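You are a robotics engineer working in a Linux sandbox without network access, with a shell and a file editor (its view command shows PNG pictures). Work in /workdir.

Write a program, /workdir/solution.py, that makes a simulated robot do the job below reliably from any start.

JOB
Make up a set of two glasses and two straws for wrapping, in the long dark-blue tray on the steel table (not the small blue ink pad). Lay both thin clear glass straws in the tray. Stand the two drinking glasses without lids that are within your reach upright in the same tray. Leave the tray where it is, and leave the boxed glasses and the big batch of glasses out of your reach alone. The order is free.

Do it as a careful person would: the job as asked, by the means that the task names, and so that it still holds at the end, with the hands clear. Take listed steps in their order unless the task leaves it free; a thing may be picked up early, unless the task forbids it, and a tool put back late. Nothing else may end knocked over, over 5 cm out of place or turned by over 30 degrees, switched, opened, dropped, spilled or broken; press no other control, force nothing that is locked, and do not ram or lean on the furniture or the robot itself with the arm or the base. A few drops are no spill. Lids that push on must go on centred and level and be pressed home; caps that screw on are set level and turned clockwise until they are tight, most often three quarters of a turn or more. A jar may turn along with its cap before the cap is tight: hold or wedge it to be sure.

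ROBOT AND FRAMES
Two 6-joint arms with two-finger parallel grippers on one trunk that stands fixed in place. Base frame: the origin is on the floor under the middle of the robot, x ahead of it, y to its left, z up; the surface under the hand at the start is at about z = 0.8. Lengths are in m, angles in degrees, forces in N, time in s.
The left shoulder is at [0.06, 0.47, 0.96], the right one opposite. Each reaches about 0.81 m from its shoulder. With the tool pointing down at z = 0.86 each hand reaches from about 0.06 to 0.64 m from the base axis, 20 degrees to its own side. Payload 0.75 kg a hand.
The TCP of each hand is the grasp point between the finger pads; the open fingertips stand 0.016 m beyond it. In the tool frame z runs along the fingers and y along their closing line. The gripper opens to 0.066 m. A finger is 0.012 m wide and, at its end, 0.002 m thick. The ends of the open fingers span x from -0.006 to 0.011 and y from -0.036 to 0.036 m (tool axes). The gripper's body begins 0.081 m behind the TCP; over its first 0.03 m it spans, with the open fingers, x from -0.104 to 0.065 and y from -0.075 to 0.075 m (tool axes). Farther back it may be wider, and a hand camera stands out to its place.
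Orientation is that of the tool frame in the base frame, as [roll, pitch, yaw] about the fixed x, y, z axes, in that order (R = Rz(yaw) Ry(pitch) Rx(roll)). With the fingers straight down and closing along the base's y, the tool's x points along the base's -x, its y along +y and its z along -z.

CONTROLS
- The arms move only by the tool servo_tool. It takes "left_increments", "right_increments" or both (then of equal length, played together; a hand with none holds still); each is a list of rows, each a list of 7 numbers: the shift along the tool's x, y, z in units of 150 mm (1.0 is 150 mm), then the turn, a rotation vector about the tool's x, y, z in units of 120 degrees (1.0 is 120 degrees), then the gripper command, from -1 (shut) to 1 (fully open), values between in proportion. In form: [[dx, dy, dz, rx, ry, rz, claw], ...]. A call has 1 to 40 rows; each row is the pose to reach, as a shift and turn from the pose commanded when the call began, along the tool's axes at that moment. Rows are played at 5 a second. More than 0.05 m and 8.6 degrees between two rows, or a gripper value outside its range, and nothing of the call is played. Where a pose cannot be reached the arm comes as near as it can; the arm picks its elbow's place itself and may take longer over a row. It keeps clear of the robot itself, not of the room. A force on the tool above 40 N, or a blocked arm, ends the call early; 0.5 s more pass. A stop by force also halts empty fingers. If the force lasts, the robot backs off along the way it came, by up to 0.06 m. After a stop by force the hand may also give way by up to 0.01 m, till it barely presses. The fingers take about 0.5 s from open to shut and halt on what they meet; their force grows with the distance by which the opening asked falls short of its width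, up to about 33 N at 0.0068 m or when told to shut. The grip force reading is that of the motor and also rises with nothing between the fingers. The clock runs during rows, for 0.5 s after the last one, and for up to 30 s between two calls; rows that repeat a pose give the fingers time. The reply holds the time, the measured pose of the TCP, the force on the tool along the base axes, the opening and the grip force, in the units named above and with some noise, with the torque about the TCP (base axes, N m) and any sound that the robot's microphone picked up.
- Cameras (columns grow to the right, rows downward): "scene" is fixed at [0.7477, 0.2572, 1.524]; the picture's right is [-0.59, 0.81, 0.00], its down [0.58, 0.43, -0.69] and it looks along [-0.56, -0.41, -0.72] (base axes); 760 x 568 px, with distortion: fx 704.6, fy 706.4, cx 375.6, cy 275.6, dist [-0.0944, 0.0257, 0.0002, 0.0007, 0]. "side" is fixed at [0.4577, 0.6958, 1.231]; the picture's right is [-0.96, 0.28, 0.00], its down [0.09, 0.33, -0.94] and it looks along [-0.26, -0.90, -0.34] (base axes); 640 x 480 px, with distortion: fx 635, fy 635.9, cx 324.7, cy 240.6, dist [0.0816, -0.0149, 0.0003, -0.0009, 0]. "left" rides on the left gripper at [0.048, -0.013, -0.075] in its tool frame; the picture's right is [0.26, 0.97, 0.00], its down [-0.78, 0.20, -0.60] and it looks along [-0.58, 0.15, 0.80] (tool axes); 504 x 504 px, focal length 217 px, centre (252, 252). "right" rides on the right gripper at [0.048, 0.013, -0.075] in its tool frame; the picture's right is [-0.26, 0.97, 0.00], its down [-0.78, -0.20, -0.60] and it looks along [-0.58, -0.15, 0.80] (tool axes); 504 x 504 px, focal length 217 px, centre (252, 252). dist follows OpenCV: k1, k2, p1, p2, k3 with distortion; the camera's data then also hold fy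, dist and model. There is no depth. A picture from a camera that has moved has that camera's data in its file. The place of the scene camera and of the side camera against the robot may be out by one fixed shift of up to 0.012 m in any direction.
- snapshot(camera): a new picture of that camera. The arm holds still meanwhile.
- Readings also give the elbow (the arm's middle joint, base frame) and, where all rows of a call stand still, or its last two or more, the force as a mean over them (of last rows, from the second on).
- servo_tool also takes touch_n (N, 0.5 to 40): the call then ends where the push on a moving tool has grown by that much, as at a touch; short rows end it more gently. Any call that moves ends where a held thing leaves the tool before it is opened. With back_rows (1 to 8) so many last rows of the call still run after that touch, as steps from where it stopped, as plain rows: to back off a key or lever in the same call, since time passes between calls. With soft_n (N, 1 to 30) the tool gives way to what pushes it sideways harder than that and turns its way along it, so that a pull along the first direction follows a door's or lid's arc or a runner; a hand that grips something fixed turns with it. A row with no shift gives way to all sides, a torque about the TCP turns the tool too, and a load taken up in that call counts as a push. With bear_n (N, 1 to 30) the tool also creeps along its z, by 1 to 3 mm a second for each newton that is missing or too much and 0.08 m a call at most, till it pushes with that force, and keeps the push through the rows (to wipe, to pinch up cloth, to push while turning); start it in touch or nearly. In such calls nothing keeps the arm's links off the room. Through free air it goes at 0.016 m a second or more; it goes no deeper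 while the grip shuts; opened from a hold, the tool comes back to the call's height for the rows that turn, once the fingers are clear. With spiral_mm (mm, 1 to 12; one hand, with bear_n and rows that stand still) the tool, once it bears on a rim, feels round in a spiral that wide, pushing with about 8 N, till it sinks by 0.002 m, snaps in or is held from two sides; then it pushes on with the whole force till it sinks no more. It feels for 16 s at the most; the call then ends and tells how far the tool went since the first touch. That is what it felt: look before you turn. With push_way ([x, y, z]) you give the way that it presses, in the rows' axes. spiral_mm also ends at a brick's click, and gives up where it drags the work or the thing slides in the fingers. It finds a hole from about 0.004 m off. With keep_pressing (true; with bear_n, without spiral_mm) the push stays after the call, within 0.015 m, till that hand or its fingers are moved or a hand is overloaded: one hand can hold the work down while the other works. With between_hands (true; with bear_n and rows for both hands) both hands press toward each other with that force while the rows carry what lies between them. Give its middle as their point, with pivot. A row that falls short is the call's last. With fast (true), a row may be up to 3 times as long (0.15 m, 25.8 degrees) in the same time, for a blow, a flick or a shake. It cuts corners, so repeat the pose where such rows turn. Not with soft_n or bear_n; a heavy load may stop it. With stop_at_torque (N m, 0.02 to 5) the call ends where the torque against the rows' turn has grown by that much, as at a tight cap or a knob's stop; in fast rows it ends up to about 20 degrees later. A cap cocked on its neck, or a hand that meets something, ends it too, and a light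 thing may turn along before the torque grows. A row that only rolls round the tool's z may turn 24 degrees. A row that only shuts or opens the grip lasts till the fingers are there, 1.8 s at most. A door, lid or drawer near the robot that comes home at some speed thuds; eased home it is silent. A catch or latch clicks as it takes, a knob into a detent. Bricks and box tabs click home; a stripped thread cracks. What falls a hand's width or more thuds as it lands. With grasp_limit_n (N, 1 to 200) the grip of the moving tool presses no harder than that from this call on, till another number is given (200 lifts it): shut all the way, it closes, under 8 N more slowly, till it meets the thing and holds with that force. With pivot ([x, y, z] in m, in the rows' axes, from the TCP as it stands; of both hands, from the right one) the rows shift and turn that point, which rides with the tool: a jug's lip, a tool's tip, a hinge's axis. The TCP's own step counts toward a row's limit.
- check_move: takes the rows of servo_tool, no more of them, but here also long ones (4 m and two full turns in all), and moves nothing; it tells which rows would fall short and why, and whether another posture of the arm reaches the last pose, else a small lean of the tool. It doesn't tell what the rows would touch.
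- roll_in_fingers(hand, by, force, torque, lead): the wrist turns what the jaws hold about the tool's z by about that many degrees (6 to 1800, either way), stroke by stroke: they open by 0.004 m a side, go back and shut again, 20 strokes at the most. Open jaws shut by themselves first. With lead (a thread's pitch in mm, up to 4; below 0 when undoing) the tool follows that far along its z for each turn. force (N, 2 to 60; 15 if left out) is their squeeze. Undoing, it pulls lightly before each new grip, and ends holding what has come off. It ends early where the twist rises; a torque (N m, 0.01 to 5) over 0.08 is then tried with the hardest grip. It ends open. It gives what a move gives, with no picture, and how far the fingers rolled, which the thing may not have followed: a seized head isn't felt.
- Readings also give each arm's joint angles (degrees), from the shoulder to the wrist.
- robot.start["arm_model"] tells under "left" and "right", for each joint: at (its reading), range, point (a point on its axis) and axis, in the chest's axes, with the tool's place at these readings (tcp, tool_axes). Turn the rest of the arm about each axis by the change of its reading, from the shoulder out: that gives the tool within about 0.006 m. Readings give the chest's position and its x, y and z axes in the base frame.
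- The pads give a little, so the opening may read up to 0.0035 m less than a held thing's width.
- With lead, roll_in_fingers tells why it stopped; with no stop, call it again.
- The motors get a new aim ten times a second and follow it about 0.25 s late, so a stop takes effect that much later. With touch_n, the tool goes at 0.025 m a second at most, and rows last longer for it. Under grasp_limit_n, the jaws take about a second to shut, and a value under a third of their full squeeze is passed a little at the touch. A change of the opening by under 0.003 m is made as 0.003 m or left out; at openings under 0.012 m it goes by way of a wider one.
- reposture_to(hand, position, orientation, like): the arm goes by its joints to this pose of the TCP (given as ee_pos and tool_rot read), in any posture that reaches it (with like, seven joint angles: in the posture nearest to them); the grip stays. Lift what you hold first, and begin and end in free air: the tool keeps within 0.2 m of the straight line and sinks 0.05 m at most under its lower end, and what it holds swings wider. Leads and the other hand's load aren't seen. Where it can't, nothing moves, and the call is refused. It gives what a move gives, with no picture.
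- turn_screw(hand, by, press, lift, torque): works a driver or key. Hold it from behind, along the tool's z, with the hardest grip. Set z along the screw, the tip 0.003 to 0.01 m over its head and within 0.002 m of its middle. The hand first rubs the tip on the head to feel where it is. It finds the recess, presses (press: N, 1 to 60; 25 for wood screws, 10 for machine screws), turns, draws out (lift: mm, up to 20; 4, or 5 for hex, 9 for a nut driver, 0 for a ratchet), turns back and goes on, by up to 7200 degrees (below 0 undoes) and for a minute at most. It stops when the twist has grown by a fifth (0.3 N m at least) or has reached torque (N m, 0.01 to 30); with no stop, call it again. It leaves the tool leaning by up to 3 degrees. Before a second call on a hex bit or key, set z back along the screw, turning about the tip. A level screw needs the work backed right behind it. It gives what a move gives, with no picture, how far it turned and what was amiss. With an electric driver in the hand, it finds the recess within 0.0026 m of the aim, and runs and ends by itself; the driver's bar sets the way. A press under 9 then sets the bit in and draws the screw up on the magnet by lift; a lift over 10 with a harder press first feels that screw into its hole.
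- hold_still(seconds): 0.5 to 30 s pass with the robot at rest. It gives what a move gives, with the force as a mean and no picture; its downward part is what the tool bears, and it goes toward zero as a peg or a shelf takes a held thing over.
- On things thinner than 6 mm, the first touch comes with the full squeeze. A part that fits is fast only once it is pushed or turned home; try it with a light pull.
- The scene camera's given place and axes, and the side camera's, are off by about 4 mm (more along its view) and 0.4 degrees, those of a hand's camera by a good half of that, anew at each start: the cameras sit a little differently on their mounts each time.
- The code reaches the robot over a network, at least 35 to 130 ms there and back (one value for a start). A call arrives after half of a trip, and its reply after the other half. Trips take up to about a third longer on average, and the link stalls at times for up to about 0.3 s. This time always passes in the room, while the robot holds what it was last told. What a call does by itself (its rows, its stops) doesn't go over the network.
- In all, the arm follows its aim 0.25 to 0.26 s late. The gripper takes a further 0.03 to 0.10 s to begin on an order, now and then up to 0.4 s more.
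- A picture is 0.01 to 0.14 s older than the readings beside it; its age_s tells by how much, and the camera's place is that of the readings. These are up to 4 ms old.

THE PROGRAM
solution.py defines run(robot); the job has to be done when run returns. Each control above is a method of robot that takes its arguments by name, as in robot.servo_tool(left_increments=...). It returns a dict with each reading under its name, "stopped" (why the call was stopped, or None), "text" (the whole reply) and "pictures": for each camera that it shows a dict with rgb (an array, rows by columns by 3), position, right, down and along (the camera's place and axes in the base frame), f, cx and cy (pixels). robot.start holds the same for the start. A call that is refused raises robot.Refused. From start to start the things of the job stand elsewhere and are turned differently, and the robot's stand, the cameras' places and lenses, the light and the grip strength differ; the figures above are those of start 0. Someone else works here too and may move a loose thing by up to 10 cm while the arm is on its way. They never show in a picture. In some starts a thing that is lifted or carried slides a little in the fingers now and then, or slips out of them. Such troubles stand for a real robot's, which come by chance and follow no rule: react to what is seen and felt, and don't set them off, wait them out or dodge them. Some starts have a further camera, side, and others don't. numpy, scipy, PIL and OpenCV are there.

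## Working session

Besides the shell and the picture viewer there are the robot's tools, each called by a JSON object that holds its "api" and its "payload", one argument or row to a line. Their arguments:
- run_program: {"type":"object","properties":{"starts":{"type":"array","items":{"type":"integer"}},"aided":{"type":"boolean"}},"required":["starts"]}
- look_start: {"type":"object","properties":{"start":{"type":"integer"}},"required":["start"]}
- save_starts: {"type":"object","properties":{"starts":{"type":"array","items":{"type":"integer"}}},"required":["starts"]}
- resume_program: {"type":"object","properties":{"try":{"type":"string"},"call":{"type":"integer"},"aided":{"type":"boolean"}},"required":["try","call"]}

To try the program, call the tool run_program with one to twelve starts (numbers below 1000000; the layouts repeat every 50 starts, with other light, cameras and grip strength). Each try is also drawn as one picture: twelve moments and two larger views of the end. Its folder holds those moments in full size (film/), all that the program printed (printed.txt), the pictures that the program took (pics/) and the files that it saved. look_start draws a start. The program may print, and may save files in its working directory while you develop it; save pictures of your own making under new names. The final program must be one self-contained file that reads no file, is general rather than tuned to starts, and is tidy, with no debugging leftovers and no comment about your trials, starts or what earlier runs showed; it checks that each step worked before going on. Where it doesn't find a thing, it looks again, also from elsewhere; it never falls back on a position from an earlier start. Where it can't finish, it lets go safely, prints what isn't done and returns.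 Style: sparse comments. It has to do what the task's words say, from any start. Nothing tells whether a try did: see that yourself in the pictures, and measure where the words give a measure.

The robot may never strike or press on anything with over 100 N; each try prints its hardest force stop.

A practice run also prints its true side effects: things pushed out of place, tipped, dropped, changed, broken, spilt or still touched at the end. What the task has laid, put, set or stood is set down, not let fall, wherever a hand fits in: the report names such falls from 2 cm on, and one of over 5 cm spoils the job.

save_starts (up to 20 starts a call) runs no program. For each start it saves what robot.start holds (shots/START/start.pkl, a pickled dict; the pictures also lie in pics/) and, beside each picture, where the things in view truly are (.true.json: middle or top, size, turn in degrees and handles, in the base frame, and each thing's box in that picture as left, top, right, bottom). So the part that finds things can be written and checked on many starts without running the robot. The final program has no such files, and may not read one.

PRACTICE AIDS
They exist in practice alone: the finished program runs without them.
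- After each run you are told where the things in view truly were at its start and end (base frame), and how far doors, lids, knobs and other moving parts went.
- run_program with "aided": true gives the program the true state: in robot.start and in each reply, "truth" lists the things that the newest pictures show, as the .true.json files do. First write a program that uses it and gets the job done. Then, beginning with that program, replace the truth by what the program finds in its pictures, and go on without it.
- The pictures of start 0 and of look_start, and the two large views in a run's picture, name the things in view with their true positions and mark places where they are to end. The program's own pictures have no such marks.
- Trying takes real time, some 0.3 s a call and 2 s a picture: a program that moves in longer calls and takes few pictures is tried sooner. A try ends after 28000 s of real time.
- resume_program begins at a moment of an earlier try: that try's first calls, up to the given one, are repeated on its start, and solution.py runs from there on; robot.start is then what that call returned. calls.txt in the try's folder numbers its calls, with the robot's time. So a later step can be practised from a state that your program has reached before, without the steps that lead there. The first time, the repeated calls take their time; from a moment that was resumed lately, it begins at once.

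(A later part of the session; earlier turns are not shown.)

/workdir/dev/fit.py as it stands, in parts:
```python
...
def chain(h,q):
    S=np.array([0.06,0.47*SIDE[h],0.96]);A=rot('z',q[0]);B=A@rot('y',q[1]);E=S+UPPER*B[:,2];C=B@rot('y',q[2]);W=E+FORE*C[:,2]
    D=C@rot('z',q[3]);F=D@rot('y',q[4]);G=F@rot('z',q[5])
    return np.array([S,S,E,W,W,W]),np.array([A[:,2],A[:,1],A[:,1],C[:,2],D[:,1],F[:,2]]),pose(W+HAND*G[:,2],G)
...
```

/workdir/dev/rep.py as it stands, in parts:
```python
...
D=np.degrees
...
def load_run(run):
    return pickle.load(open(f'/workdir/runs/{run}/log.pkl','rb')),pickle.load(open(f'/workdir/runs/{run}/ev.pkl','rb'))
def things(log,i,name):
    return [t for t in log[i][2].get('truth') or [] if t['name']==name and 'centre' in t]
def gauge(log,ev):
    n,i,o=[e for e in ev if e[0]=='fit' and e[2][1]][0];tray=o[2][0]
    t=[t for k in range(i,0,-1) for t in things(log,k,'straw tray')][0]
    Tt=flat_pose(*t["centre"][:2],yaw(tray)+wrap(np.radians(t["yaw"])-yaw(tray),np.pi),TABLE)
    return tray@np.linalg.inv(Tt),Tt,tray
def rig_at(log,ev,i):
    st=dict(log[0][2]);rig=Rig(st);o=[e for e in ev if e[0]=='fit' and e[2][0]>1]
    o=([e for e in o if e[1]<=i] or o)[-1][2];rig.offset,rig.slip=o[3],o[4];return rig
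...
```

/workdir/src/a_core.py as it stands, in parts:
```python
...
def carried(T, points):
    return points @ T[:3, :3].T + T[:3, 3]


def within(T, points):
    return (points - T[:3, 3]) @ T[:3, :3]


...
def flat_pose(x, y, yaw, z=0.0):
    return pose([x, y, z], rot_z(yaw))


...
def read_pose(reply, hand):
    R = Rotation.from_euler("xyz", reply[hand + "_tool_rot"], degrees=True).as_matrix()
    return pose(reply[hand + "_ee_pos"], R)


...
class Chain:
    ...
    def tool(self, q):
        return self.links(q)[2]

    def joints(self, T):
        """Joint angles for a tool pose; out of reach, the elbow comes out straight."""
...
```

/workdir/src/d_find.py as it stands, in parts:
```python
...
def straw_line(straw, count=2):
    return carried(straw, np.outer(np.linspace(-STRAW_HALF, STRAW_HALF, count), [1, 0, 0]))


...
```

{"api": "resume_program", "payload": {
  "try": "012_start7",
  "call": 61,
  "aided": true
}}

```text
start 7: the program ran to its end; ended at 126 s after 0 calls; force stops 0; side effects: none; picture: runs/013_start7/film.png
truly, at the start (base frame, m): glass straw middle [0.234, -0.072, 0.804], turned -94.0 degrees; straw tray top [0.485, 0.005, 0.803], turned 90.0 degrees; glass straw middle [0.343, -0.013, 0.804], turned 66.0 degrees; drinking glass middle [0.353, 0.158, 0.874], turned -20.0 degrees; drinking glass middle [0.37, -0.195, 0.874], turned -174.0 degrees; ink pad middle [0.39, 0.28, 0.808], turned -90.0 degrees; straw tray middle [0.485, 0.005, 0.811], turned 90.0 degrees; kitchen scale tare button middle [0.514, 0.255, 0.819], slid to -0.0 (shut 0.0, open 0.002); sponge middle [0.33, -0.33, 0.816]; rubber stamp middle [0.4, 0.41, 0.837], turned -85.0 degrees; spray bottle middle [0.5, -0.35, 0.935],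 turned 70.0 degrees; kitchen scale middle [0.6, 0.31, 0.809], turned -90.0 degrees
truly, at the end (base frame, m): glass straw middle [0.534, 0.005, 0.808], turned -90.0 degrees; straw tray top [0.486, 0.005, 0.803], turned 89.0 degrees; drinking glass middle [0.353, 0.158, 0.874], turned -20.0 degrees; drinking glass middle [0.37, -0.195, 0.874], turned -174.0 degrees; glass straw middle [0.343, -0.013, 0.804], turned 66.0 degrees; straw tray middle [0.486, 0.005, 0.811], turned 89.0 degrees; kitchen scale tare button middle [0.514, 0.255, 0.819], slid to -0.0 (shut 0.0, open 0.002); spray bottle trigger middle [0.487, -0.384, 1.025], turned to -0.0 degrees (shut 0.0, open 20.0); ink pad middle [0.39, 0.28, 0.808], turned -90.0 degrees; kitchen scale middle [0.6, 0.31, 0.809], turned -90.0 degrees; reject tray middle [0.655, -0.195, 0.815], turned -90.0 degrees; sponge middle [0.33, -0.33, 0.816]; spray bottle middle [0.5, -0.35, 0.935], turned 70.0 degrees; desk lamp middle [0.801, 0.13, 1.028], turned -98.0 degrees; long sample box flap middle [0.712, -0.225, 0.998], turned to 150.1 degrees (shut 0.0, open 190.0); desk lamp switch middle [0.866, 0.074, 0.822], slid to -0.0 (shut 0.0, open 0.002)
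truly, parts that move: kitchen scale tare button slides from 0 (shut) to 2 (open) mm: -0 at the start, -0 to -0 on the way, -0 at the end; long sample box flap turns from 0 (shut) to 190 (open) degrees: 150.1 at the start, 150.1 to 150.1 on the way, 150.1 at the end; desk lamp switch slides from 0 (shut) to 2 (open) mm: -0 at the start, -0 to -0 on the way, -0 at the end; spray bottle trigger turns from 0 (shut) to 20 (open) degrees: -0 at the start, -0 to -0 on the way, -0 at the end
```

{"api": "resume_program", "payload": {
  "try": "012_start7",
  "call": 81,
  "aided": true
}}

```text
start 7: the program ran to its end; ended at 162 s after 0 calls; force stops 0; side effects: straw was pushed out of place; picture: runs/014_start7/film.png
truly, at the start (base frame, m): glass straw middle [0.234, -0.072, 0.804], turned -94.0 degrees; straw tray top [0.485, 0.005, 0.803], turned 90.0 degrees; glass straw middle [0.343, -0.013, 0.804], turned 66.0 degrees; drinking glass middle [0.353, 0.158, 0.874], turned -20.0 degrees; drinking glass middle [0.37, -0.195, 0.874], turned -174.0 degrees; ink pad middle [0.39, 0.28, 0.808], turned -90.0 degrees; straw tray middle [0.485, 0.005, 0.811], turned 90.0 degrees; kitchen scale tare button middle [0.514, 0.255, 0.819], slid to -0.0 (shut 0.0, open 0.002); sponge middle [0.33, -0.33, 0.816]; rubber stamp middle [0.4, 0.41, 0.837], turned -85.0 degrees; spray bottle middle [0.5, -0.35, 0.935], turned 70.0 degrees; kitchen scale middle [0.6, 0.31, 0.809], turned -90.0 degrees
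truly, at the end (base frame, m): glass straw middle [0.535, 0.005, 0.808], turned -90.0 degrees; straw tray top [0.487, 0.005, 0.803], turned 89.0 degrees; drinking glass middle [0.353, 0.158, 0.874], turned -20.0 degrees; drinking glass middle [0.37, -0.195, 0.874], turned -174.0 degrees; glass straw middle [0.441, 0.007, 0.808], turned 88.0 degrees; straw tray middle [0.487, 0.005, 0.811], turned 89.0 degrees; reject tray middle [0.655, -0.195, 0.815], turned -90.0 degrees; kitchen scale tare button middle [0.514, 0.255, 0.819], slid to -0.0 (shut 0.0, open 0.002); rubber stamp middle [0.4, 0.41, 0.837], turned -85.0 degrees; spray bottle middle [0.5, -0.35, 0.935], turned 70.0 degrees; ink pad middle [0.39, 0.28, 0.808], turned -90.0 degrees; long sample box flap middle [0.712, -0.225, 0.998], turned to 150.1 degrees (shut 0.0, open 190.0); packing slip middle [0.31, 0.55, 0.8], its own corners [[0.277, 0.605, 0.8], [0.269, 0.5, 0.8], [0.343, 0.495, 0.8], [0.351, 0.6, 0.8]], 100% lying open; sponge middle [0.33, -0.33, 0.816]; kitchen scale middle [0.6, 0.31, 0.809], turned -90.0 degrees; desk lamp middle [0.801, 0.13, 1.028], turned -98.0 degrees
truly, parts that move: kitchen scale tare button slides from 0 (shut) to 2 (open) mm: -0 at the start, -0 to -0 on the way, -0 at the end; spray bottle trigger turns from 0 (shut) to 20 (open) degrees: -0 at the start, -0 to -0 on the way, -0 at the end; long sample box flap turns from 0 (shut) to 190 (open) degrees: 150.1 at the start, 150.1 to 150.1 on the way, 150.1 at the end
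```

{"api": "resume_program", "payload": {
  "try": "012_start7",
  "call": 70,
  "aided": true
}}

```text
start 7: the program ran to its end; ended at 149 s after 0 calls; force stops 0; side effects: straw was pushed out of place; straw is still touched; picture: runs/015_start7/film.png
truly, at the start (base frame, m): glass straw middle [0.234, -0.072, 0.804], turned -94.0 degrees; straw tray top [0.485, 0.005, 0.803], turned 90.0 degrees; glass straw middle [0.343, -0.013, 0.804], turned 66.0 degrees; drinking glass middle [0.353, 0.158, 0.874], turned -20.0 degrees; drinking glass middle [0.37, -0.195, 0.874], turned -174.0 degrees; ink pad middle [0.39, 0.28, 0.808], turned -90.0 degrees; straw tray middle [0.485, 0.005, 0.811], turned 90.0 degrees; kitchen scale tare button middle [0.514, 0.255, 0.819], slid to -0.0 (shut 0.0, open 0.002); sponge middle [0.33, -0.33, 0.816]; rubber stamp middle [0.4, 0.41, 0.837], turned -85.0 degrees; spray bottle middle [0.5, -0.35, 0.935], turned 70.0 degrees; kitchen scale middle [0.6, 0.31, 0.809], turned -90.0 degrees
truly, at the end (base frame, m): glass straw middle [0.534, 0.005, 0.808], turned -90.0 degrees; straw tray top [0.486, 0.005, 0.803], turned 89.0 degrees; drinking glass middle [0.353, 0.158, 0.874], turned -20.0 degrees; drinking glass middle [0.37, -0.195, 0.874], turned -174.0 degrees; glass straw middle [0.472, -0.016, 0.84], turned 87.0 degrees; straw tray middle [0.486, 0.005, 0.811], turned 89.0 degrees; reject tray middle [0.655, -0.195, 0.815], turned -90.0 degrees; kitchen scale tare button middle [0.514, 0.255, 0.819], slid to -0.0 (shut 0.0, open 0.002); rubber stamp middle [0.4, 0.41, 0.837], turned -85.0 degrees; spray bottle middle [0.5, -0.35, 0.935], turned 70.0 degrees; ink pad middle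 [0.39, 0.28, 0.808], turned -90.0 degrees; packing slip middle [0.31, 0.55, 0.8], its own corners [[0.277, 0.605, 0.8], [0.269, 0.5, 0.8], [0.343, 0.495, 0.8], [0.351, 0.6, 0.8]], 100% lying open; sponge middle [0.33, -0.33, 0.816]; long sample box flap middle [0.712, -0.225, 0.998], turned to 150.1 degrees (shut 0.0, open 190.0); kitchen scale middle [0.6, 0.31, 0.809], turned -90.0 degrees; desk lamp middle [0.801, 0.13, 1.028], turned -98.0 degrees
truly, parts that move: kitchen scale tare button slides from 0 (shut) to 2 (open) mm: -0 at the start, -0 to -0 on the way, -0 at the end; spray bottle trigger turns from 0 (shut) to 20 (open) degrees: -0 at the start, -0 to -0 on the way, -0 at the end; long sample box flap turns from 0 (shut) to 190 (open) degrees: 150.1 at the start, 150.1 to 150.1 on the way, 150.1 at the end
```

{"api": "resume_program", "payload": {
  "try": "012_start7",
  "call": 48,
  "aided": true
}}

```text
start 7: the program ran to its end; ended at 110 s after 0 calls; force stops 0; side effects: straw is still touched; picture: runs/016_start7/film.png
truly, at the start (base frame, m): glass straw middle [0.234, -0.072, 0.804], turned -94.0 degrees; straw tray top [0.485, 0.005, 0.803], turned 90.0 degrees; glass straw middle [0.343, -0.013, 0.804], turned 66.0 degrees; drinking glass middle [0.353, 0.158, 0.874], turned -20.0 degrees; drinking glass middle [0.37, -0.195, 0.874], turned -174.0 degrees; ink pad middle [0.39, 0.28, 0.808], turned -90.0 degrees; straw tray middle [0.485, 0.005, 0.811], turned 90.0 degrees; kitchen scale tare button middle [0.514, 0.255, 0.819], slid to -0.0 (shut 0.0, open 0.002); sponge middle [0.33, -0.33, 0.816]; rubber stamp middle [0.4, 0.41, 0.837], turned -85.0 degrees; spray bottle middle [0.5,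 -0.35, 0.935], turned 70.0 degrees; kitchen scale middle [0.6, 0.31, 0.809], turned -90.0 degrees
truly, at the end (base frame, m): glass straw middle [0.5, 0.008, 0.841], turned -90.0 degrees; straw tray top [0.485, 0.005, 0.803], turned 90.0 degrees; drinking glass middle [0.353, 0.158, 0.874], turned -20.0 degrees; drinking glass middle [0.37, -0.195, 0.874], turned -174.0 degrees; glass straw middle [0.343, -0.013, 0.804], turned 66.0 degrees; straw tray middle [0.485, 0.005, 0.811], turned 90.0 degrees; kitchen scale tare button middle [0.514, 0.255, 0.819], slid to -0.0 (shut 0.0, open 0.002); spray bottle trigger middle [0.487, -0.384, 1.025], turned to -0.0 degrees (shut 0.0, open 20.0); ink pad middle [0.39, 0.28, 0.808], turned -90.0 degrees; kitchen scale middle [0.6, 0.31, 0.809], turned -90.0 degrees; reject tray middle [0.655, -0.195, 0.815], turned -90.0 degrees; sponge middle [0.33, -0.33, 0.816]; spray bottle middle [0.5, -0.35, 0.935], turned 70.0 degrees; desk lamp middle [0.801, 0.13, 1.028], turned -98.0 degrees; desk lamp switch middle [0.866, 0.074, 0.822], slid to -0.0 (shut 0.0, open 0.002); rubber stamp middle [0.4, 0.41, 0.837], turned -85.0 degrees
truly, parts that move: kitchen scale tare button slides from 0 (shut) to 2 (open) mm: -0 at the start, -0 to -0 on the way, -0 at the end; long sample box flap turns from 0 (shut) to 190 (open) degrees: 150.1 at the start, 150.1 to 150.1 on the way, 150.1 at the end; desk lamp switch slides from 0 (shut) to 2 (open) mm: -0 at the start, -0 to -0 on the way, -0 at the end; spray bottle trigger turns from 0 (shut) to 20 (open) degrees: -0 at the start, -0 to -0 on the way, -0 at the end
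```

```bash
cd /workdir/dev && cat > depth.py <<'EOF'
from rep import *
for a in sys.argv[1:]:
  for f in sorted(glob.glob(f'/workdir/runs/{a}*')):
    run=os.path.basename(f);log,ev=load_run(run);G,Tt,tray=gauge(log,ev)
    for i,(n,kw,r) in enumerate(log):
        if kw.get('grasp_limit_n')==15:
            h='left' if 'left_increments' in kw else 'right';rig=rig_at(log,ev,i);C=rig.chain[h];p=[e[2] for e in ev if e[0]=='next_straw' and e[1]<i][-1];o=''
            for k in(i-1,i,i+1,i+2):
                r=log[k][2]
                if h+'_opening' not in r:continue
                T=C.tool(C.joints(read_pose(r,h))+rig.offset[h]);c=things(log,k,'glass straw')
                if not c:continue
                t=min(c,key=lambda t:np.linalg.norm(t['centre']-T[:3,3]));S=G@flat_pose(*t['centre'][:2],np.radians(t['yaw']),t['centre'][2]);L=within(T,straw_line(S,201));j=np.abs(L[:,0]-.004).argmin()
                o+=f" | tipz{(carried(T,TIP)[2]-TABLE)*1000:.1f} y{L[j,1]*1000:.1f} deep{(.016-L[j,2])*1000:.1f} t{t['tilt']}"
            print(run[4:],i,h[0],p['along'],round(D(p['pitch'])),round(D(p['roll'])),o)
EOF
python depth.py 012
```

```text
start0 47 r -0.05 0 22  | tipz7.7 y-5.3 deep-1.8 t0 | tipz3.5 y-0.5 deep0.7 t1 | tipz32.1 y-0.0 deep-0.1 t2 | tipz38.8 y0.7 deep1.1 t17
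start0 68 r -0.05 0 -12  | tipz4.4 y-3.8 deep-1.2 t0 | tipz2.1 y2.1 deep2.4 t0 | tipz31.3 y0.6 deep2.8 t1 | tipz41.9 y0.4 deep2.2 t5
start0 260 r -0.05 0 -12  | tipz13.5 y-5.4 deep-6.7 t120 | tipz9.5 y3.5 deep-0.7 t90 | tipz20.1 y3.9 deep-1.3 t92 | tipz22.6 y6.6 deep-13.5 t89
start2 46 l -0.05 0 -12  | tipz2.2 y-1.2 deep1.6 t0 | tipz0.2 y-1.4 deep3.6 t0 | tipz35.3 y-1.7 deep2.4 t1 | tipz37.8 y-1.0 deep1.4 t18
start2 66 l -0.05 0 12  | tipz2.1 y-1.0 deep2.2 t0 | tipz0.9 y-0.6 deep3.3 t16 | tipz32.7 y-0.7 deep3.5 t16 | tipz44.1 y-0.9 deep2.8 t34
start3 46 l -0.05 0 0  | tipz-0.4 y-0.9 deep4.4 t0 | tipz-0.4 y-0.3 deep4.4 t0 | tipz34.3 y-0.1 deep3.7 t0 | tipz36.6 y-0.3 deep4.4 t7
start3 66 r -0.05 30 0  | tipz-0.2 y4.3 deep4.2 t0 | tipz-1.1 y2.4 deep5.4 t0 | tipz36.1 y2.6 deep5.4 t0 | tipz43.2 y2.1 deep2.8 t6
start4 48 l -0.05 10 -12  | tipz4.6 y-0.1 deep-0.9 t0 | tipz2.1 y0.0 deep1.8 t0 | tipz35.6 y1.4 deep1.6 t0 | tipz38.0 y0.3 deep1.9 t18
start4 93 r -0.05 30 0  | tipz1.8 y-2.1 deep1.7 t0 | tipz1.9 y0.3 deep1.9 t0 | tipz38.6 y-0.0 deep2.2 t0 | tipz41.5 y0.7 deep-39.6 t7
start4 143 r -0.05 30 0  | tipz5.8 y-2.6 deep2.1 t7 | tipz6.0 y0.5 deep1.6 t2 | tipz36.5 y0.6 deep1.0 t2 | tipz44.8 y0.5 deep2.0 t8
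start5 46 r -0.05 30 0  | tipz3.0 y-1.4 deep0.5 t0 | tipz2.9 y0.9 deep0.7 t0 | tipz31.3 y0.4 deep0.1 t1 | tipz41.6 y0.1 deep1.1 t7
start5 68 l -0.03 10 0  | tipz0.6 y-1.1 deep3.4 t0 | tipz0.5 y-1.9 deep3.3 t0 | tipz35.7 y-1.4 deep3.2 t0 | tipz37.0 y-1.6 deep2.1 t6
start7 46 l -0.05 10 -12  | tipz3.7 y-2.7 deep-0.5 t0 | tipz1.3 y-0.8 deep2.5 t1 | tipz35.2 y-1.0 deep2.6 t2 | tipz39.3 y0.0 deep1.6 t17
start7 68 r -0.03 30 -22  | tipz9.2 y2.6 deep-5.8 t0 | tipz4.4 y0.2 deep-0.9 t21 | tipz35.3 y1.0 deep-0.3 t21 | tipz41.6 y0.8 deep-2.4 t49
start8 47 l -0.05 0 -12  | tipz2.8 y0.6 deep1.3 t9 | tipz0.6 y-0.9 deep3.3 t13 | tipz37.4 y0.1 deep3.7 t13 | tipz34.7 y-0.2 deep3.3 t33
start8 104 r -0.03 20 12  | tipz4.3 y3.3 deep-1.6 t0 | tipz2.0 y3.6 deep1.1 t16 | tipz36.8 y3.5 deep1.1 t16 | tipz40.6 y3.3 deep2.0 t21
start8 151 r -0.05 20 -12  | tipz7.8 y55.4 deep13.8 t2 | tipz5.8 y52.8 deep15.3 t2 | tipz33.4 y2.5 deep7.2 t59 | tipz40.2 y2.5 deep8.2 t54
start9 47 l -0.05 20 0  | tipz2.2 y-2.1 deep1.8 t0 | tipz2.4 y-0.0 deep1.3 t0 | tipz34.3 y0.0 deep0.5 t1 | tipz39.8 y-0.5 deep1.0 t6
start9 66 r -0.05 30 22  | tipz6.4 y-2.4 deep-2.2 t0 | tipz1.8 y3.5 deep0.7 t4 | tipz36.1 y2.7 deep0.5 t4 | tipz40.8 y2.1 deep-1.8 t21
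```

{"api": "resume_program", "payload": {
  "try": "012_start7",
  "call": 69,
  "aided": true
}}

```text
start 7: the program ran to its end; ended at 145 s after 0 calls; force stops 0; side effects: straw was pushed out of place; straw is still touched; picture: runs/017_start7/film.png
truly, at the start (base frame, m): glass straw middle [0.234, -0.072, 0.804], turned -94.0 degrees; straw tray top [0.485, 0.005, 0.803], turned 90.0 degrees; glass straw middle [0.343, -0.013, 0.804], turned 66.0 degrees; drinking glass middle [0.353, 0.158, 0.874], turned -20.0 degrees; drinking glass middle [0.37, -0.195, 0.874], turned -174.0 degrees; ink pad middle [0.39, 0.28, 0.808], turned -90.0 degrees; straw tray middle [0.485, 0.005, 0.811], turned 90.0 degrees; kitchen scale tare button middle [0.514, 0.255, 0.819], slid to -0.0 (shut 0.0, open 0.002); sponge middle [0.33, -0.33, 0.816]; rubber stamp middle [0.4, 0.41, 0.837], turned -85.0 degrees; spray bottle middle [0.5, -0.35, 0.935], turned 70.0 degrees; kitchen scale middle [0.6, 0.31, 0.809], turned -90.0 degrees
truly, at the end (base frame, m): glass straw middle [0.534, 0.005, 0.808], turned -90.0 degrees; straw tray top [0.486, 0.005, 0.803], turned 89.0 degrees; drinking glass middle [0.353, 0.158, 0.874], turned -20.0 degrees; drinking glass middle [0.37, -0.195, 0.874], turned -174.0 degrees; glass straw middle [0.342, -0.017, 0.835], turned 65.0 degrees; straw tray middle [0.486, 0.005, 0.811], turned 89.0 degrees; sponge middle [0.33, -0.33, 0.816]; ink pad middle [0.39, 0.28, 0.808], turned -90.0 degrees; rubber stamp middle [0.4, 0.41, 0.837], turned -85.0 degrees; packing slip middle [0.31, 0.55, 0.8], its own corners [[0.277, 0.605, 0.8], [0.269, 0.5, 0.8], [0.343, 0.495, 0.8], [0.351, 0.6, 0.8]],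 100% lying open; kitchen scale tare button middle [0.514, 0.255, 0.819], slid to -0.0 (shut 0.0, open 0.002); spray bottle middle [0.5, -0.35, 0.935], turned 70.0 degrees; reject tray middle [0.655, -0.195, 0.815], turned -90.0 degrees; black plastic lid middle [0.598, 0.462, 0.882], turned 54.0 degrees; kitchen scale middle [0.6, 0.31, 0.809], turned -90.0 degrees; black plastic lid middle [0.599, 0.462, 0.849], turned -133.0 degrees
truly, parts that move: kitchen scale tare button slides from 0 (shut) to 2 (open) mm: -0 at the start, -0 to -0 on the way, -0 at the end; spray bottle trigger turns from 0 (shut) to 20 (open) degrees: -0 at the start, -0 to -0 on the way, -0 at the end; long sample box flap turns from 0 (shut) to 190 (open) degrees: 150.1 at the start, 150.1 to 150.1 on the way, 150.1 at the end
```

{"api": "resume_program", "payload": {
  "try": "012_start2",
  "call": 60,
  "aided": true
}}

```text
start 2: the program ran to its end; ended at 120 s after 0 calls; force stops 0; side effects: none; picture: runs/018_start2/film.png
truly, at the start (base frame, m): glass straw middle [0.245, 0.079, 0.804], turned -107.0 degrees; straw tray top [0.436, 0.094, 0.803], turned -82.0 degrees; glass straw middle [0.34, 0.132, 0.804], turned 91.0 degrees; drinking glass middle [0.454, 0.273, 0.874], turned 90.0 degrees; drinking glass middle [0.455, -0.1, 0.874], turned 112.0 degrees; spray bottle trigger middle [0.487, -0.285, 1.025], turned to -0.0 degrees (shut 0.0, open 20.0); sponge middle [0.33, -0.23, 0.816]; spray bottle middle [0.5, -0.25, 0.935], turned 70.0 degrees; straw tray middle [0.436, 0.094, 0.811], turned -82.0 degrees; ink pad middle [0.39, 0.38, 0.808], turned -90.0 degrees; kitchen scale tare button middle [0.514, 0.355, 0.819], slid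 to -0.0 (shut 0.0, open 0.002); long sample box flap middle [0.712, -0.125, 0.998], turned to 150.1 degrees (shut 0.0, open 190.0); rubber stamp middle [0.4, 0.51, 0.837], turned -85.0 degrees; reject tray middle [0.655, -0.095, 0.815], turned -90.0 degrees; kitchen scale middle [0.6, 0.41, 0.809], turned -90.0 degrees
truly, at the end (base frame, m): glass straw middle [0.482, 0.101, 0.808], turned -82.0 degrees; straw tray top [0.436, 0.094, 0.803], turned -82.0 degrees; drinking glass middle [0.454, 0.273, 0.874], turned 90.0 degrees; drinking glass middle [0.455, -0.1, 0.874], turned 112.0 degrees; glass straw middle [0.34, 0.132, 0.804], turned 91.0 degrees; straw tray middle [0.436, 0.094, 0.811], turned -82.0 degrees; ink pad middle [0.39, 0.38, 0.808], turned -90.0 degrees; kitchen scale tare button middle [0.514, 0.355, 0.819], slid to -0.0 (shut 0.0, open 0.002); spray bottle trigger middle [0.487, -0.285, 1.025], turned to -0.0 degrees (shut 0.0, open 20.0); rubber stamp middle [0.4, 0.51, 0.837], turned -85.0 degrees; kitchen scale middle [0.6, 0.41, 0.809], turned -90.0 degrees; sponge middle [0.33, -0.23, 0.816]; spray bottle middle [0.5, -0.25, 0.935], turned 70.0 degrees; reject tray middle [0.655, -0.095, 0.815], turned -90.0 degrees
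truly, parts that move: spray bottle trigger turns from 0 (shut) to 20 (open) degrees: -0 at the start, -0 to -0 on the way, -0 at the end; kitchen scale tare button slides from 0 (shut) to 2 (open) mm: -0 at the start, -0 to -0 on the way, -0 at the end; long sample box flap turns from 0 (shut) to 190 (open) degrees: 150.1 at the start, 150.1 to 150.1 on the way, 150.1 at the end
```

```bash
cd /workdir && cat solution.py && ls runs | tail -8
```

```text
def run(robot):
    pass
012_start8
012_start9
013_start7
014_start7
015_start7
016_start7
017_start7
018_start2
```

{"api": "resume_program", "payload": {
  "try": "012_start7",
  "call": 68,
  "aided": true
}}

```text
start 7: the program ran to its end; ended at 143 s after 0 calls; force stops 0; side effects: straw is still touched; picture: runs/019_start7/film.png
truly, at the start (base frame, m): glass straw middle [0.234, -0.072, 0.804], turned -94.0 degrees; straw tray top [0.485, 0.005, 0.803], turned 90.0 degrees; glass straw middle [0.343, -0.013, 0.804], turned 66.0 degrees; drinking glass middle [0.353, 0.158, 0.874], turned -20.0 degrees; drinking glass middle [0.37, -0.195, 0.874], turned -174.0 degrees; ink pad middle [0.39, 0.28, 0.808], turned -90.0 degrees; straw tray middle [0.485, 0.005, 0.811], turned 90.0 degrees; kitchen scale tare button middle [0.514, 0.255, 0.819], slid to -0.0 (shut 0.0, open 0.002); sponge middle [0.33, -0.33, 0.816]; rubber stamp middle [0.4, 0.41, 0.837], turned -85.0 degrees; spray bottle middle [0.5, -0.35, 0.935], turned 70.0 degrees; kitchen scale middle [0.6, 0.31, 0.809], turned -90.0 degrees
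truly, at the end (base frame, m): glass straw middle [0.534, 0.005, 0.808], turned -90.0 degrees; straw tray top [0.486, 0.005, 0.803], turned 89.0 degrees; drinking glass middle [0.353, 0.158, 0.874], turned -20.0 degrees; drinking glass middle [0.37, -0.195, 0.874], turned -174.0 degrees; glass straw middle [0.339, -0.011, 0.804], turned 66.0 degrees; straw tray middle [0.486, 0.005, 0.811], turned 89.0 degrees; ink pad middle [0.39, 0.28, 0.808], turned -90.0 degrees; sponge middle [0.33, -0.33, 0.816]; rubber stamp middle [0.4, 0.41, 0.837], turned -85.0 degrees; kitchen scale tare button middle [0.514, 0.255, 0.819], slid to -0.0 (shut 0.0, open 0.002); packing slip middle [0.31, 0.55, 0.8], its own corners [[0.277, 0.605, 0.8], [0.269, 0.5, 0.8], [0.343, 0.495, 0.8], [0.351, 0.6, 0.8]], 100% lying open; reject tray middle [0.655, -0.195, 0.815], turned -90.0 degrees; spray bottle middle [0.5, -0.35, 0.935], turned 70.0 degrees; black plastic lid middle [0.598, 0.462, 0.882], turned 54.0 degrees; kitchen scale middle [0.6, 0.31, 0.809], turned -90.0 degrees; black plastic lid middle [0.599, 0.462, 0.849], turned -133.0 degrees
truly, parts that move: kitchen scale tare button slides from 0 (shut) to 2 (open) mm: -0 at the start, -0 to -0 on the way, -0 at the end; spray bottle trigger turns from 0 (shut) to 20 (open) degrees: -0 at the start, -0 to -0 on the way, -0 at the end; long sample box flap turns from 0 (shut) to 190 (open) degrees: 150.1 at the start, 150.1 to 150.1 on the way, 150.1 at the end
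```

```bash
cd /workdir; ls; ls src dev; wc -l src/*.py; cat src/a_core.py src/b_views.py
```

```text
__pycache__
dev
pics
runs
shots
solution.py
src
src_bak_011
start0
dev:
ba.py
base.py
build.sh
cal.py
common.py
crop.jpg
crop.py
depth.py
design.py
ends.py
exp1.py
exp2.py
exp3.py
exp4.py
exp5.py
exp6.py
exp7.py
expbase.py
extra.py
fing.py
fing2.py
fit.py
fit2.py
fr.py
fr2.py
geo.py
getcal.py
lag.py
lag2.py
lag3.py
lag4.py
lag5.py
laid.py
lay.py
lay0.png
lay1.png
lay2.py
lib.py
ph.py
pics.py
probe.py
prof.py
reach.py
rep.py
s.txt
scene0.jpg
scene1.jpg
scene2.jpg
scene3.jpg
sfm.py
sfm_004_start1.pkl
sfm_004_start2.pkl
sfm_004_start3.pkl
sheet.jpg
sheet.py
side.jpg
st.py
summ.py
t.py
t_cal.py
t_dim.py
t_find.py
t_find2.py
t_floor.py
t_glass.py
t_job.py
t_line.py
t_line2.py
t_plan.py
t_shape.py
t_shape2.py
tap.py
vt.py
z.jpg
z.py

src:
a_core.py
b_views.py
c_calib.py
d_find.py
m_motion.py
p_plan.py
r_job.py
  147 src/a_core.py
  228 src/b_views.py
   80 src/c_calib.py
  253 src/d_find.py
  144 src/m_motion.py
  239 src/p_plan.py
  393 src/r_job.py
 1484 total
"""Lays two glass straws in the blue tray and stands two glasses between them."""
import contextlib
import itertools
from collections import namedtuple
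from functools import cached_property

import cv2
import numpy as np
from scipy.spatial.transform import Rotation

HANDS = ("left", "right")
UP = np.array([0.0, 0.0, 1.0])
TABLE = 0.8
FLOOR = TABLE + 0.004
TRAY_HALF, TRAY_INNER, TRAY_TOP = np.array([0.1195, 0.0595]), np.array([0.114, 0.054]), 0.022
TRAY_HEIGHT, TRAY_CORNER, TRAY_DRAFT = 0.02, 0.008, 0.0025
STRAW_HALF, STRAW_R = 0.1, 0.004
GLASS_R, RIM_R, RIM_BEAD, GLASS_HEIGHT = 0.0355, 0.0325, 0.0012, 0.147
FULL_OPENING = 0.066


# ---------------------------------------------------------------- geometry

def unit(v):
    return v / np.maximum(np.linalg.norm(v, axis=-1, keepdims=True), 1e-12)


def heading(angle):
    return np.array([np.cos(angle), np.sin(angle), 0.0])


def rot_x(a):
    return np.array([[1, 0, 0], [0, np.cos(a), -np.sin(a)], [0, np.sin(a), np.cos(a)]])


def rot_y(a):
    return np.array([[np.cos(a), 0, np.sin(a)], [0, 1, 0], [-np.sin(a), 0, np.cos(a)]])


def rot_z(a):
    return np.array([[np.cos(a), -np.sin(a), 0], [np.sin(a), np.cos(a), 0], [0, 0, 1]])


def rotation(vector):
    return cv2.Rodrigues(np.array(vector, float))[0]


def rotation_vector(R):
    return Rotation.from_matrix(R).as_rotvec()


def wrap(angle, period=2 * np.pi):
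    return (angle + period / 2) % period - period / 2


def pose(position, R=np.eye(3)):
    T = np.eye(4)
    T[:3, :3], T[:3, 3] = R, position
    return T


def nudge(x):
    return pose(x[:3], rotation(x[3:]))


def carried(T, points):
    return points @ T[:3, :3].T + T[:3, 3]


def within(T, points):
    return (points - T[:3, 3]) @ T[:3, :3]


def shifted(T, by):
    return pose(T[:3, 3] + by, T[:3, :3])


def flat_pose(x, y, yaw, z=0.0):
    return pose([x, y, z], rot_z(yaw))


def yaw_of(T):
    return np.arctan2(T[1, 0], T[0, 0])


def tilt(axis):
    return np.arccos(np.clip(axis[2], -1, 1))


def leaning(axis):
    """The least turn that takes the vertical to this axis."""
    return rotation(unit(np.cross(UP, axis)) * tilt(axis))


def pointing_down(yaw, pitch=0.0, roll=0.0):
    """Tool axes with the camera facing yaw; pitch leans the fingers that way, roll to its left."""
    return rot_z(yaw) @ rot_x(roll) @ rot_y(np.pi - pitch)


def read_pose(reply, hand):
    R = Rotation.from_euler("xyz", reply[hand + "_tool_rot"], degrees=True).as_matrix()
    return pose(reply[hand + "_ee_pos"], R)


def camera_pose(picture):
    u, _, v = np.linalg.svd(np.array([picture["right"], picture["down"], picture["along"]], float).T)
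    return pose(picture["position"], u @ v)


class Chain:
    """One arm: base turn, shoulder, elbow and a spherical wrist."""

    def __init__(self, start, hand):
        model = start["arm_model"][hand]
        shoulder, elbow, wrist = np.array(model["point"])[[1, 3, 5]]
        self.shoulder = shoulder + start["chest position"]
        self.upper = np.linalg.norm(elbow - shoulder)
        self.fore = np.linalg.norm(wrist - elbow)
        self.hand = np.linalg.norm(model["tcp"] - wrist)

    def links(self, q):
        """Points on the joints' axes, the axes and the tool's pose."""
        base = rot_z(q[0])
        fore = base @ rot_y(q[1] + q[2])
        elbow = self.shoulder + self.upper * (base @ rot_y(q[1]))[:, 2]
        wrist = elbow + self.fore * fore[:, 2]
        fork = fore @ rot_z(q[3])
        tool = fork @ rot_y(q[4]) @ rot_z(q[5])
        points = np.array([self.shoulder, self.shoulder, elbow, wrist, wrist, wrist])
        axes = np.array([UP, base[:, 1], base[:, 1], fore[:, 2], fork[:, 1], tool[:, 2]])
        return points, axes, pose(wrist + self.hand * tool[:, 2], tool)

    def tool(self, q):
        return self.links(q)[2]

    def joints(self, T):
        """Joint angles for a tool pose; out of reach, the elbow comes out straight."""
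        w = T[:3, 3] - self.hand * T[:3, 2] - self.shoulder
        bend = np.arccos(np.clip((w @ w - self.upper ** 2 - self.fore ** 2) / (2 * self.upper * self.fore), -1, 1))
        turn = np.arctan2(w[1], w[0])
        lean = np.arctan2(np.hypot(w[0], w[1]), w[2])
        lean -= np.arctan2(self.fore * np.sin(bend), self.upper + self.fore * np.cos(bend))
        R = (rot_z(turn) @ rot_y(lean + bend)).T @ T[:3, :3]
        return np.array([turn, lean, bend, np.arctan2(R[1, 2], R[0, 2]),
                         np.arccos(np.clip(R[2, 2], -1, 1)), np.arctan2(R[2, 1], -R[2, 0])])


# ---------------------------------------------------------------- pictures

# One finger as boxes (x from, x to, thickness, z) whose hull hides part of the hand camera's picture.
FINGER = ((-0.003, 0.013, 0.004, 0.018), (-0.006, 0.023, 0.026, -0.026), (-0.014, 0.026, 0.05, -0.075))


def finger_corners(side, opening):
    return np.array([[x, side * (opening / 2 + y), z]
                     for x0, x1, thick, z in FINGER for x in (x0, x1) for y in (-0.002, thick)])


def smooth(image, sigma):
    return cv2.GaussianBlur(image, (0, 0), sigma)


def gradient(image):
    return (cv2.Sobel(image, -1, 1, 0) + 1j * cv2.Sobel(image, -1, 0, 1)) / 8


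def ridge_filter(angle, length=4.5):
    y, x = np.mgrid[-11:12, -11:12]
    along, across = x * np.cos(angle) + y * np.sin(angle), y * np.cos(angle) - x * np.sin(angle)
    window = np.exp(-0.5 * (along / length) ** 2 - 0.5 * across ** 2)
    kernel = window * (np.average(across ** 2, weights=window) - across ** 2)
    return (kernel / np.linalg.norm(kernel)).astype(np.float32)


def channels(z):
    return np.stack([z.real, z.imag], -1).astype(np.float32)


class View:
    """A picture with its lens; T is the best estimate of the camera's pose."""

    def __init__(self, name, picture):
        self.name = name
        self.given = self.T = camera_pose(picture)
        self.focal = np.array([picture["f"], picture.get("fy", picture["f"])])
        self.centre = np.array([picture["cx"], picture["cy"]]) - 0.5
        self.dist = picture.get("dist")
        self.rgb = rgb = np.asarray(picture["rgb"])[..., :3].astype(np.float32)
        self.grey = rgb.mean(2)
        soft = smooth(rgb, 0.8) + 8
        self.blue = np.log(soft[..., 2] / soft[..., 0])
        self.blue -= np.clip(np.median(self.blue[self.grey > 60]) if (self.grey > 60).any() else 0, -0.1, 0.3)
        green = np.log(soft[..., 1] / soft[..., 0])
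        self.tray_colour = (self.blue > 0.3) & (green > 0.33 * self.blue) & (green < 0.95 * self.blue)
        self.clear = np.ones(self.grey.shape, np.uint8)
        self.clear[:3] = self.clear[-3:] = self.clear[:, :3] = self.clear[:, -3:] = 0

    @property
    def eye(self):
        return self.T[:3, 3]

    def noise(self, energy):
        plain = (self.clear > 0) & (self.grey > 35) & (self.grey < 225)
        return float(np.median(energy[plain])) + 0.05 if plain.any() else 1.0

    @cached_property
    def lines(self):
        """Fine lines, as vectors at twice their normals' angles; steps and grain count little."""
        detail = self.grey - cv2.medianBlur(self.grey.astype(np.uint8), 7)
        angles = np.arange(12) * np.pi / 12
        power = np.stack([cv2.filter2D(detail, -1, ridge_filter(a)) ** 2 for a in angles], -1)
        steps = smooth(np.abs(gradient(smooth(self.grey, 2) - smooth(self.grey, 5))) ** 2, 2)
        total = smooth(power.sum(-1), 1.2) + 1.5 * self.noise(power.sum(-1)) + 150 * steps
        return smooth(power @ channels(-np.exp(2j * angles)), 1.2) / total[..., None]

    @cached_property
    def edges(self):
        """Edges of any contrast, in the same form."""
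        slope = gradient(smooth(self.grey, 0.7))
        energy = np.abs(slope) ** 2
        scale = (smooth(energy, 2.5) + 4 * self.noise(energy)) * np.sqrt(1 + energy / smooth(energy + 1e-3, 2.5))
        return channels(slope * slope / scale) * self.clear[..., None]

    def project(self, points, T=None):
        T = self.T if T is None else T
        c = within(T, points)
        xy = c[..., :2] / np.maximum(c[..., 2:], 1e-3)
        if self.dist is not None:
            k1, k2, p1, p2, k3 = self.dist
            x, y = xy[..., 0], xy[..., 1]
            r = np.minimum(x * x + y * y, 1.0)
            xy = np.stack([x * k + 2 * p1 * x * y + p2 * (r + 2 * x * x),
                           y * k + 2 * p2 * x * y + p1 * (r + 2 * y * y)], -1)
        return np.clip(xy * self.focal + self.centre, -2e4, 2e4)

    def hide(self, corners, T=None, margin=0):
        hull = cv2.convexHull(self.project(corners, T).round().astype(np.int32))
        cv2.fillConvexPoly(self.clear, hull, 0)
        cv2.polylines(self.clear, [hull], True, 0, 1 + 2 * margin)

    def sees(self, uv):
        return sample(self.clear, uv) > 0

    def across(self, points, tangents):
        """Pixels of the points of an edge and the edge's normals in the picture."""
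        uv = self.project(points)
        t = unit(self.project(points + 1e-4 * tangents) - uv)
        return uv, np.stack([-t[..., 1], t[..., 0]], -1)

    def slopes(self, points, normals):
        """Pixels along the normals per metre that the points move."""
        steps = self.project(points[:, None] + 1e-5 * np.eye(3)) - self.project(points)[:, None]
        return np.einsum("nij,nj->ni", steps, normals) * 1e5


def sample(image, uv):
    flat = uv.reshape(-1, 2).astype(np.float32)
    width = 1024
    grid = np.zeros((len(flat) // width + 1, width, 2), np.float32)
    grid.reshape(-1, 2)[:len(flat)] = flat
    values = cv2.remap(image, grid, None, cv2.INTER_LINEAR)
    return values.reshape((-1,) + image.shape[2:])[:len(flat)].reshape(uv.shape[:-1] + image.shape[2:])


def sample_complex(image, uv):
    return sample(image, uv) @ np.array([1, 1j], np.complex64)


def strongest_step(view, image, uv, normals, reach):
    """Where the image rises most steeply along each normal: the pixel, and the rise there."""
    steps = np.arange(-reach - 1, reach + 1.01, 0.5)
    along = np.stack([normals[:, 1], -normals[:, 0]], -1)
    line = uv[:, None] + steps[:, None] * normals[:, None]
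    values = sum(sample(image, line + k * along[:, None]) for k in (-1.5, 0, 1.5)) / 3
    seen = view.sees(line)
    rise = (values[:, 4:] - values[:, :-4]) * (seen[:, 4:] & seen[:, :-4])
    best = np.clip(rise.argmax(1), 1, rise.shape[1] - 2)
    rows = np.arange(len(uv))
    a, b, c = (rise[rows, best + k] for k in (-1, 0, 1))
    peak = (b >= a) & (b >= c) & (a != 0) & (c != 0) & seen[:, len(steps) // 2]
    offset = steps[best + 2] + 0.25 * np.clip((a - c) / np.minimum(a - 2 * b + c, -1e-6), -1, 1)
    return uv + offset[:, None] * normals, b * peak


# ---------------------------------------------------------------- the tray

def beyond_tray(tray, points):
    """How far points are outside the tray's inner wall; below zero inside."""
    return (np.abs(within(tray, points)[..., :2]) - TRAY_INNER).max(-1)


def tray_outline(eye):
    """Points of the tray's silhouette from an eye, all in the tray's frame, with outward normals."""
    inner = TRAY_HALF - TRAY_CORNER
    points, normals = [], []
    for axis, side in itertools.product((0, 1), (-1, 1)):
        along = np.linspace(-1, 1, int(inner[1 - axis] / 0.003)) * inner[1 - axis]
        wall = np.zeros((len(along), 3))
        wall[:, 1 - axis] = along
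        foot = TRAY_HALF[axis] - TRAY_DRAFT
        faces_eye = side * eye[axis] > foot + TRAY_DRAFT * eye[2] / TRAY_HEIGHT
        wall[:, axis] = side * (foot if faces_eye else TRAY_HALF[axis])
        wall[:, 2] = 0.0 if faces_eye else TRAY_HEIGHT
        points.append(wall)
        normals.append(np.tile(side * np.eye(3)[axis], (len(along), 1)))
    return np.concatenate(points), np.concatenate(normals)


def tray_edges(view, tray, reach):
    """Matches the tray's outline in a view: points in the tray's frame, pixels, normals."""
    local, outward = tray_outline(within(tray, view.eye))
    points, outward = carried(tray, local), outward @ tray[:3, :3].T
    uv, normals = view.across(points, np.cross(outward, UP))
    normals *= np.sign(np.sum((view.project(points + 1e-3 * outward) - uv) * normals, 1))[:, None]
    found, rise = strongest_step(view, -view.blue, uv, normals, reach)
    good = (rise > 0.1) & (sample(view.blue, found - 2.5 * normals) > 0.25)
    sharp, rise = strongest_step(view, view.rgb[..., 0], found, normals, 1.5)
    found[rise > 8] = sharp[rise > 8]
    return local[good], found[good], normals[good]


def hide_walls(view, tray):
    """Masks the tray's rim and what it covers, since the rim looks much like a straw."""
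    for axis, side in itertools.product((0, 1), (-1, 1)):
        marks = np.linspace(-1, 1, 7) * TRAY_HALF[1 - axis]
        for ends in zip(marks, marks[1:]):
            wall = np.array([[side * (TRAY_HALF[axis] - inset), end, z] for end in ends
                             for inset, z in ((0.002, 0), (0, TRAY_TOP), (0.003, TRAY_TOP))])
            wall = carried(tray, wall[:, [axis, 1 - axis, 2]])
            if within(view.T, wall)[:, 2].min() > 0.02:
                view.hide(wall, margin=2)


def ground_grid(step, x_range=(0.12, 0.72), y_range=(-0.45, 0.55)):
    x, y = np.meshgrid(np.arange(*x_range, step), np.arange(*y_range, step), indexing="ij")
    return np.stack([x, y, np.full(x.shape, TABLE)], -1)


def find_tray(views):
    """Rough pose of the tray-sized patch of tray colour, or None."""
    step = 0.005
    grid = ground_grid(step) + [0, 0, TRAY_HEIGHT / 2]
    votes, looks = 0.0, 0.3
    for view in views:
        uv = view.project(grid)
        seen = view.sees(uv)
        votes, looks = votes + seen * sample(view.tray_colour.astype(np.float32), uv), looks + seen
    share = (votes / looks).astype(np.float32)
    offsets = np.stack(np.meshgrid(*[np.arange(-34, 35) * step] * 2, indexing="ij"), -1)
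    best = (0.12, None)
    for yaw in np.radians(np.arange(0, 180, 3)):
        outside = (np.abs(offsets @ rot_z(yaw)[:2, :2]) - TRAY_HALF).max(-1)
        inside, ring = outside < 0.002, (outside > 0.004) & (outside < 0.03)
        score = cv2.filter2D(share, -1, inside / inside.sum() - 0.5 * ring / ring.sum(), borderType=cv2.BORDER_CONSTANT)
        if score.max() > best[0]:
            best = (score.max(), flat_pose(*grid.reshape(-1, 3)[score.argmax(), :2], yaw, TABLE))
    return best[1]


def edge_rows(view, points, found, normals):
    """Misses in pixels and their slopes against a shift and turn (about the origin) of the points."""
    slopes = view.slopes(points, normals)
    return np.sum((view.project(points) - found) * normals, 1), np.c_[slopes, np.cross(points, slopes)]


def twists(points, axes):
    return np.c_[np.cross(points, axes), axes].T


def frame_twists(T):
    """Base-frame twists of small shifts along and turns about a frame's own axes."""
    return np.c_[np.r_[T[:3, :3], np.zeros((3, 3))], twists(T[:3, 3], T[:3, :3].T)]
```

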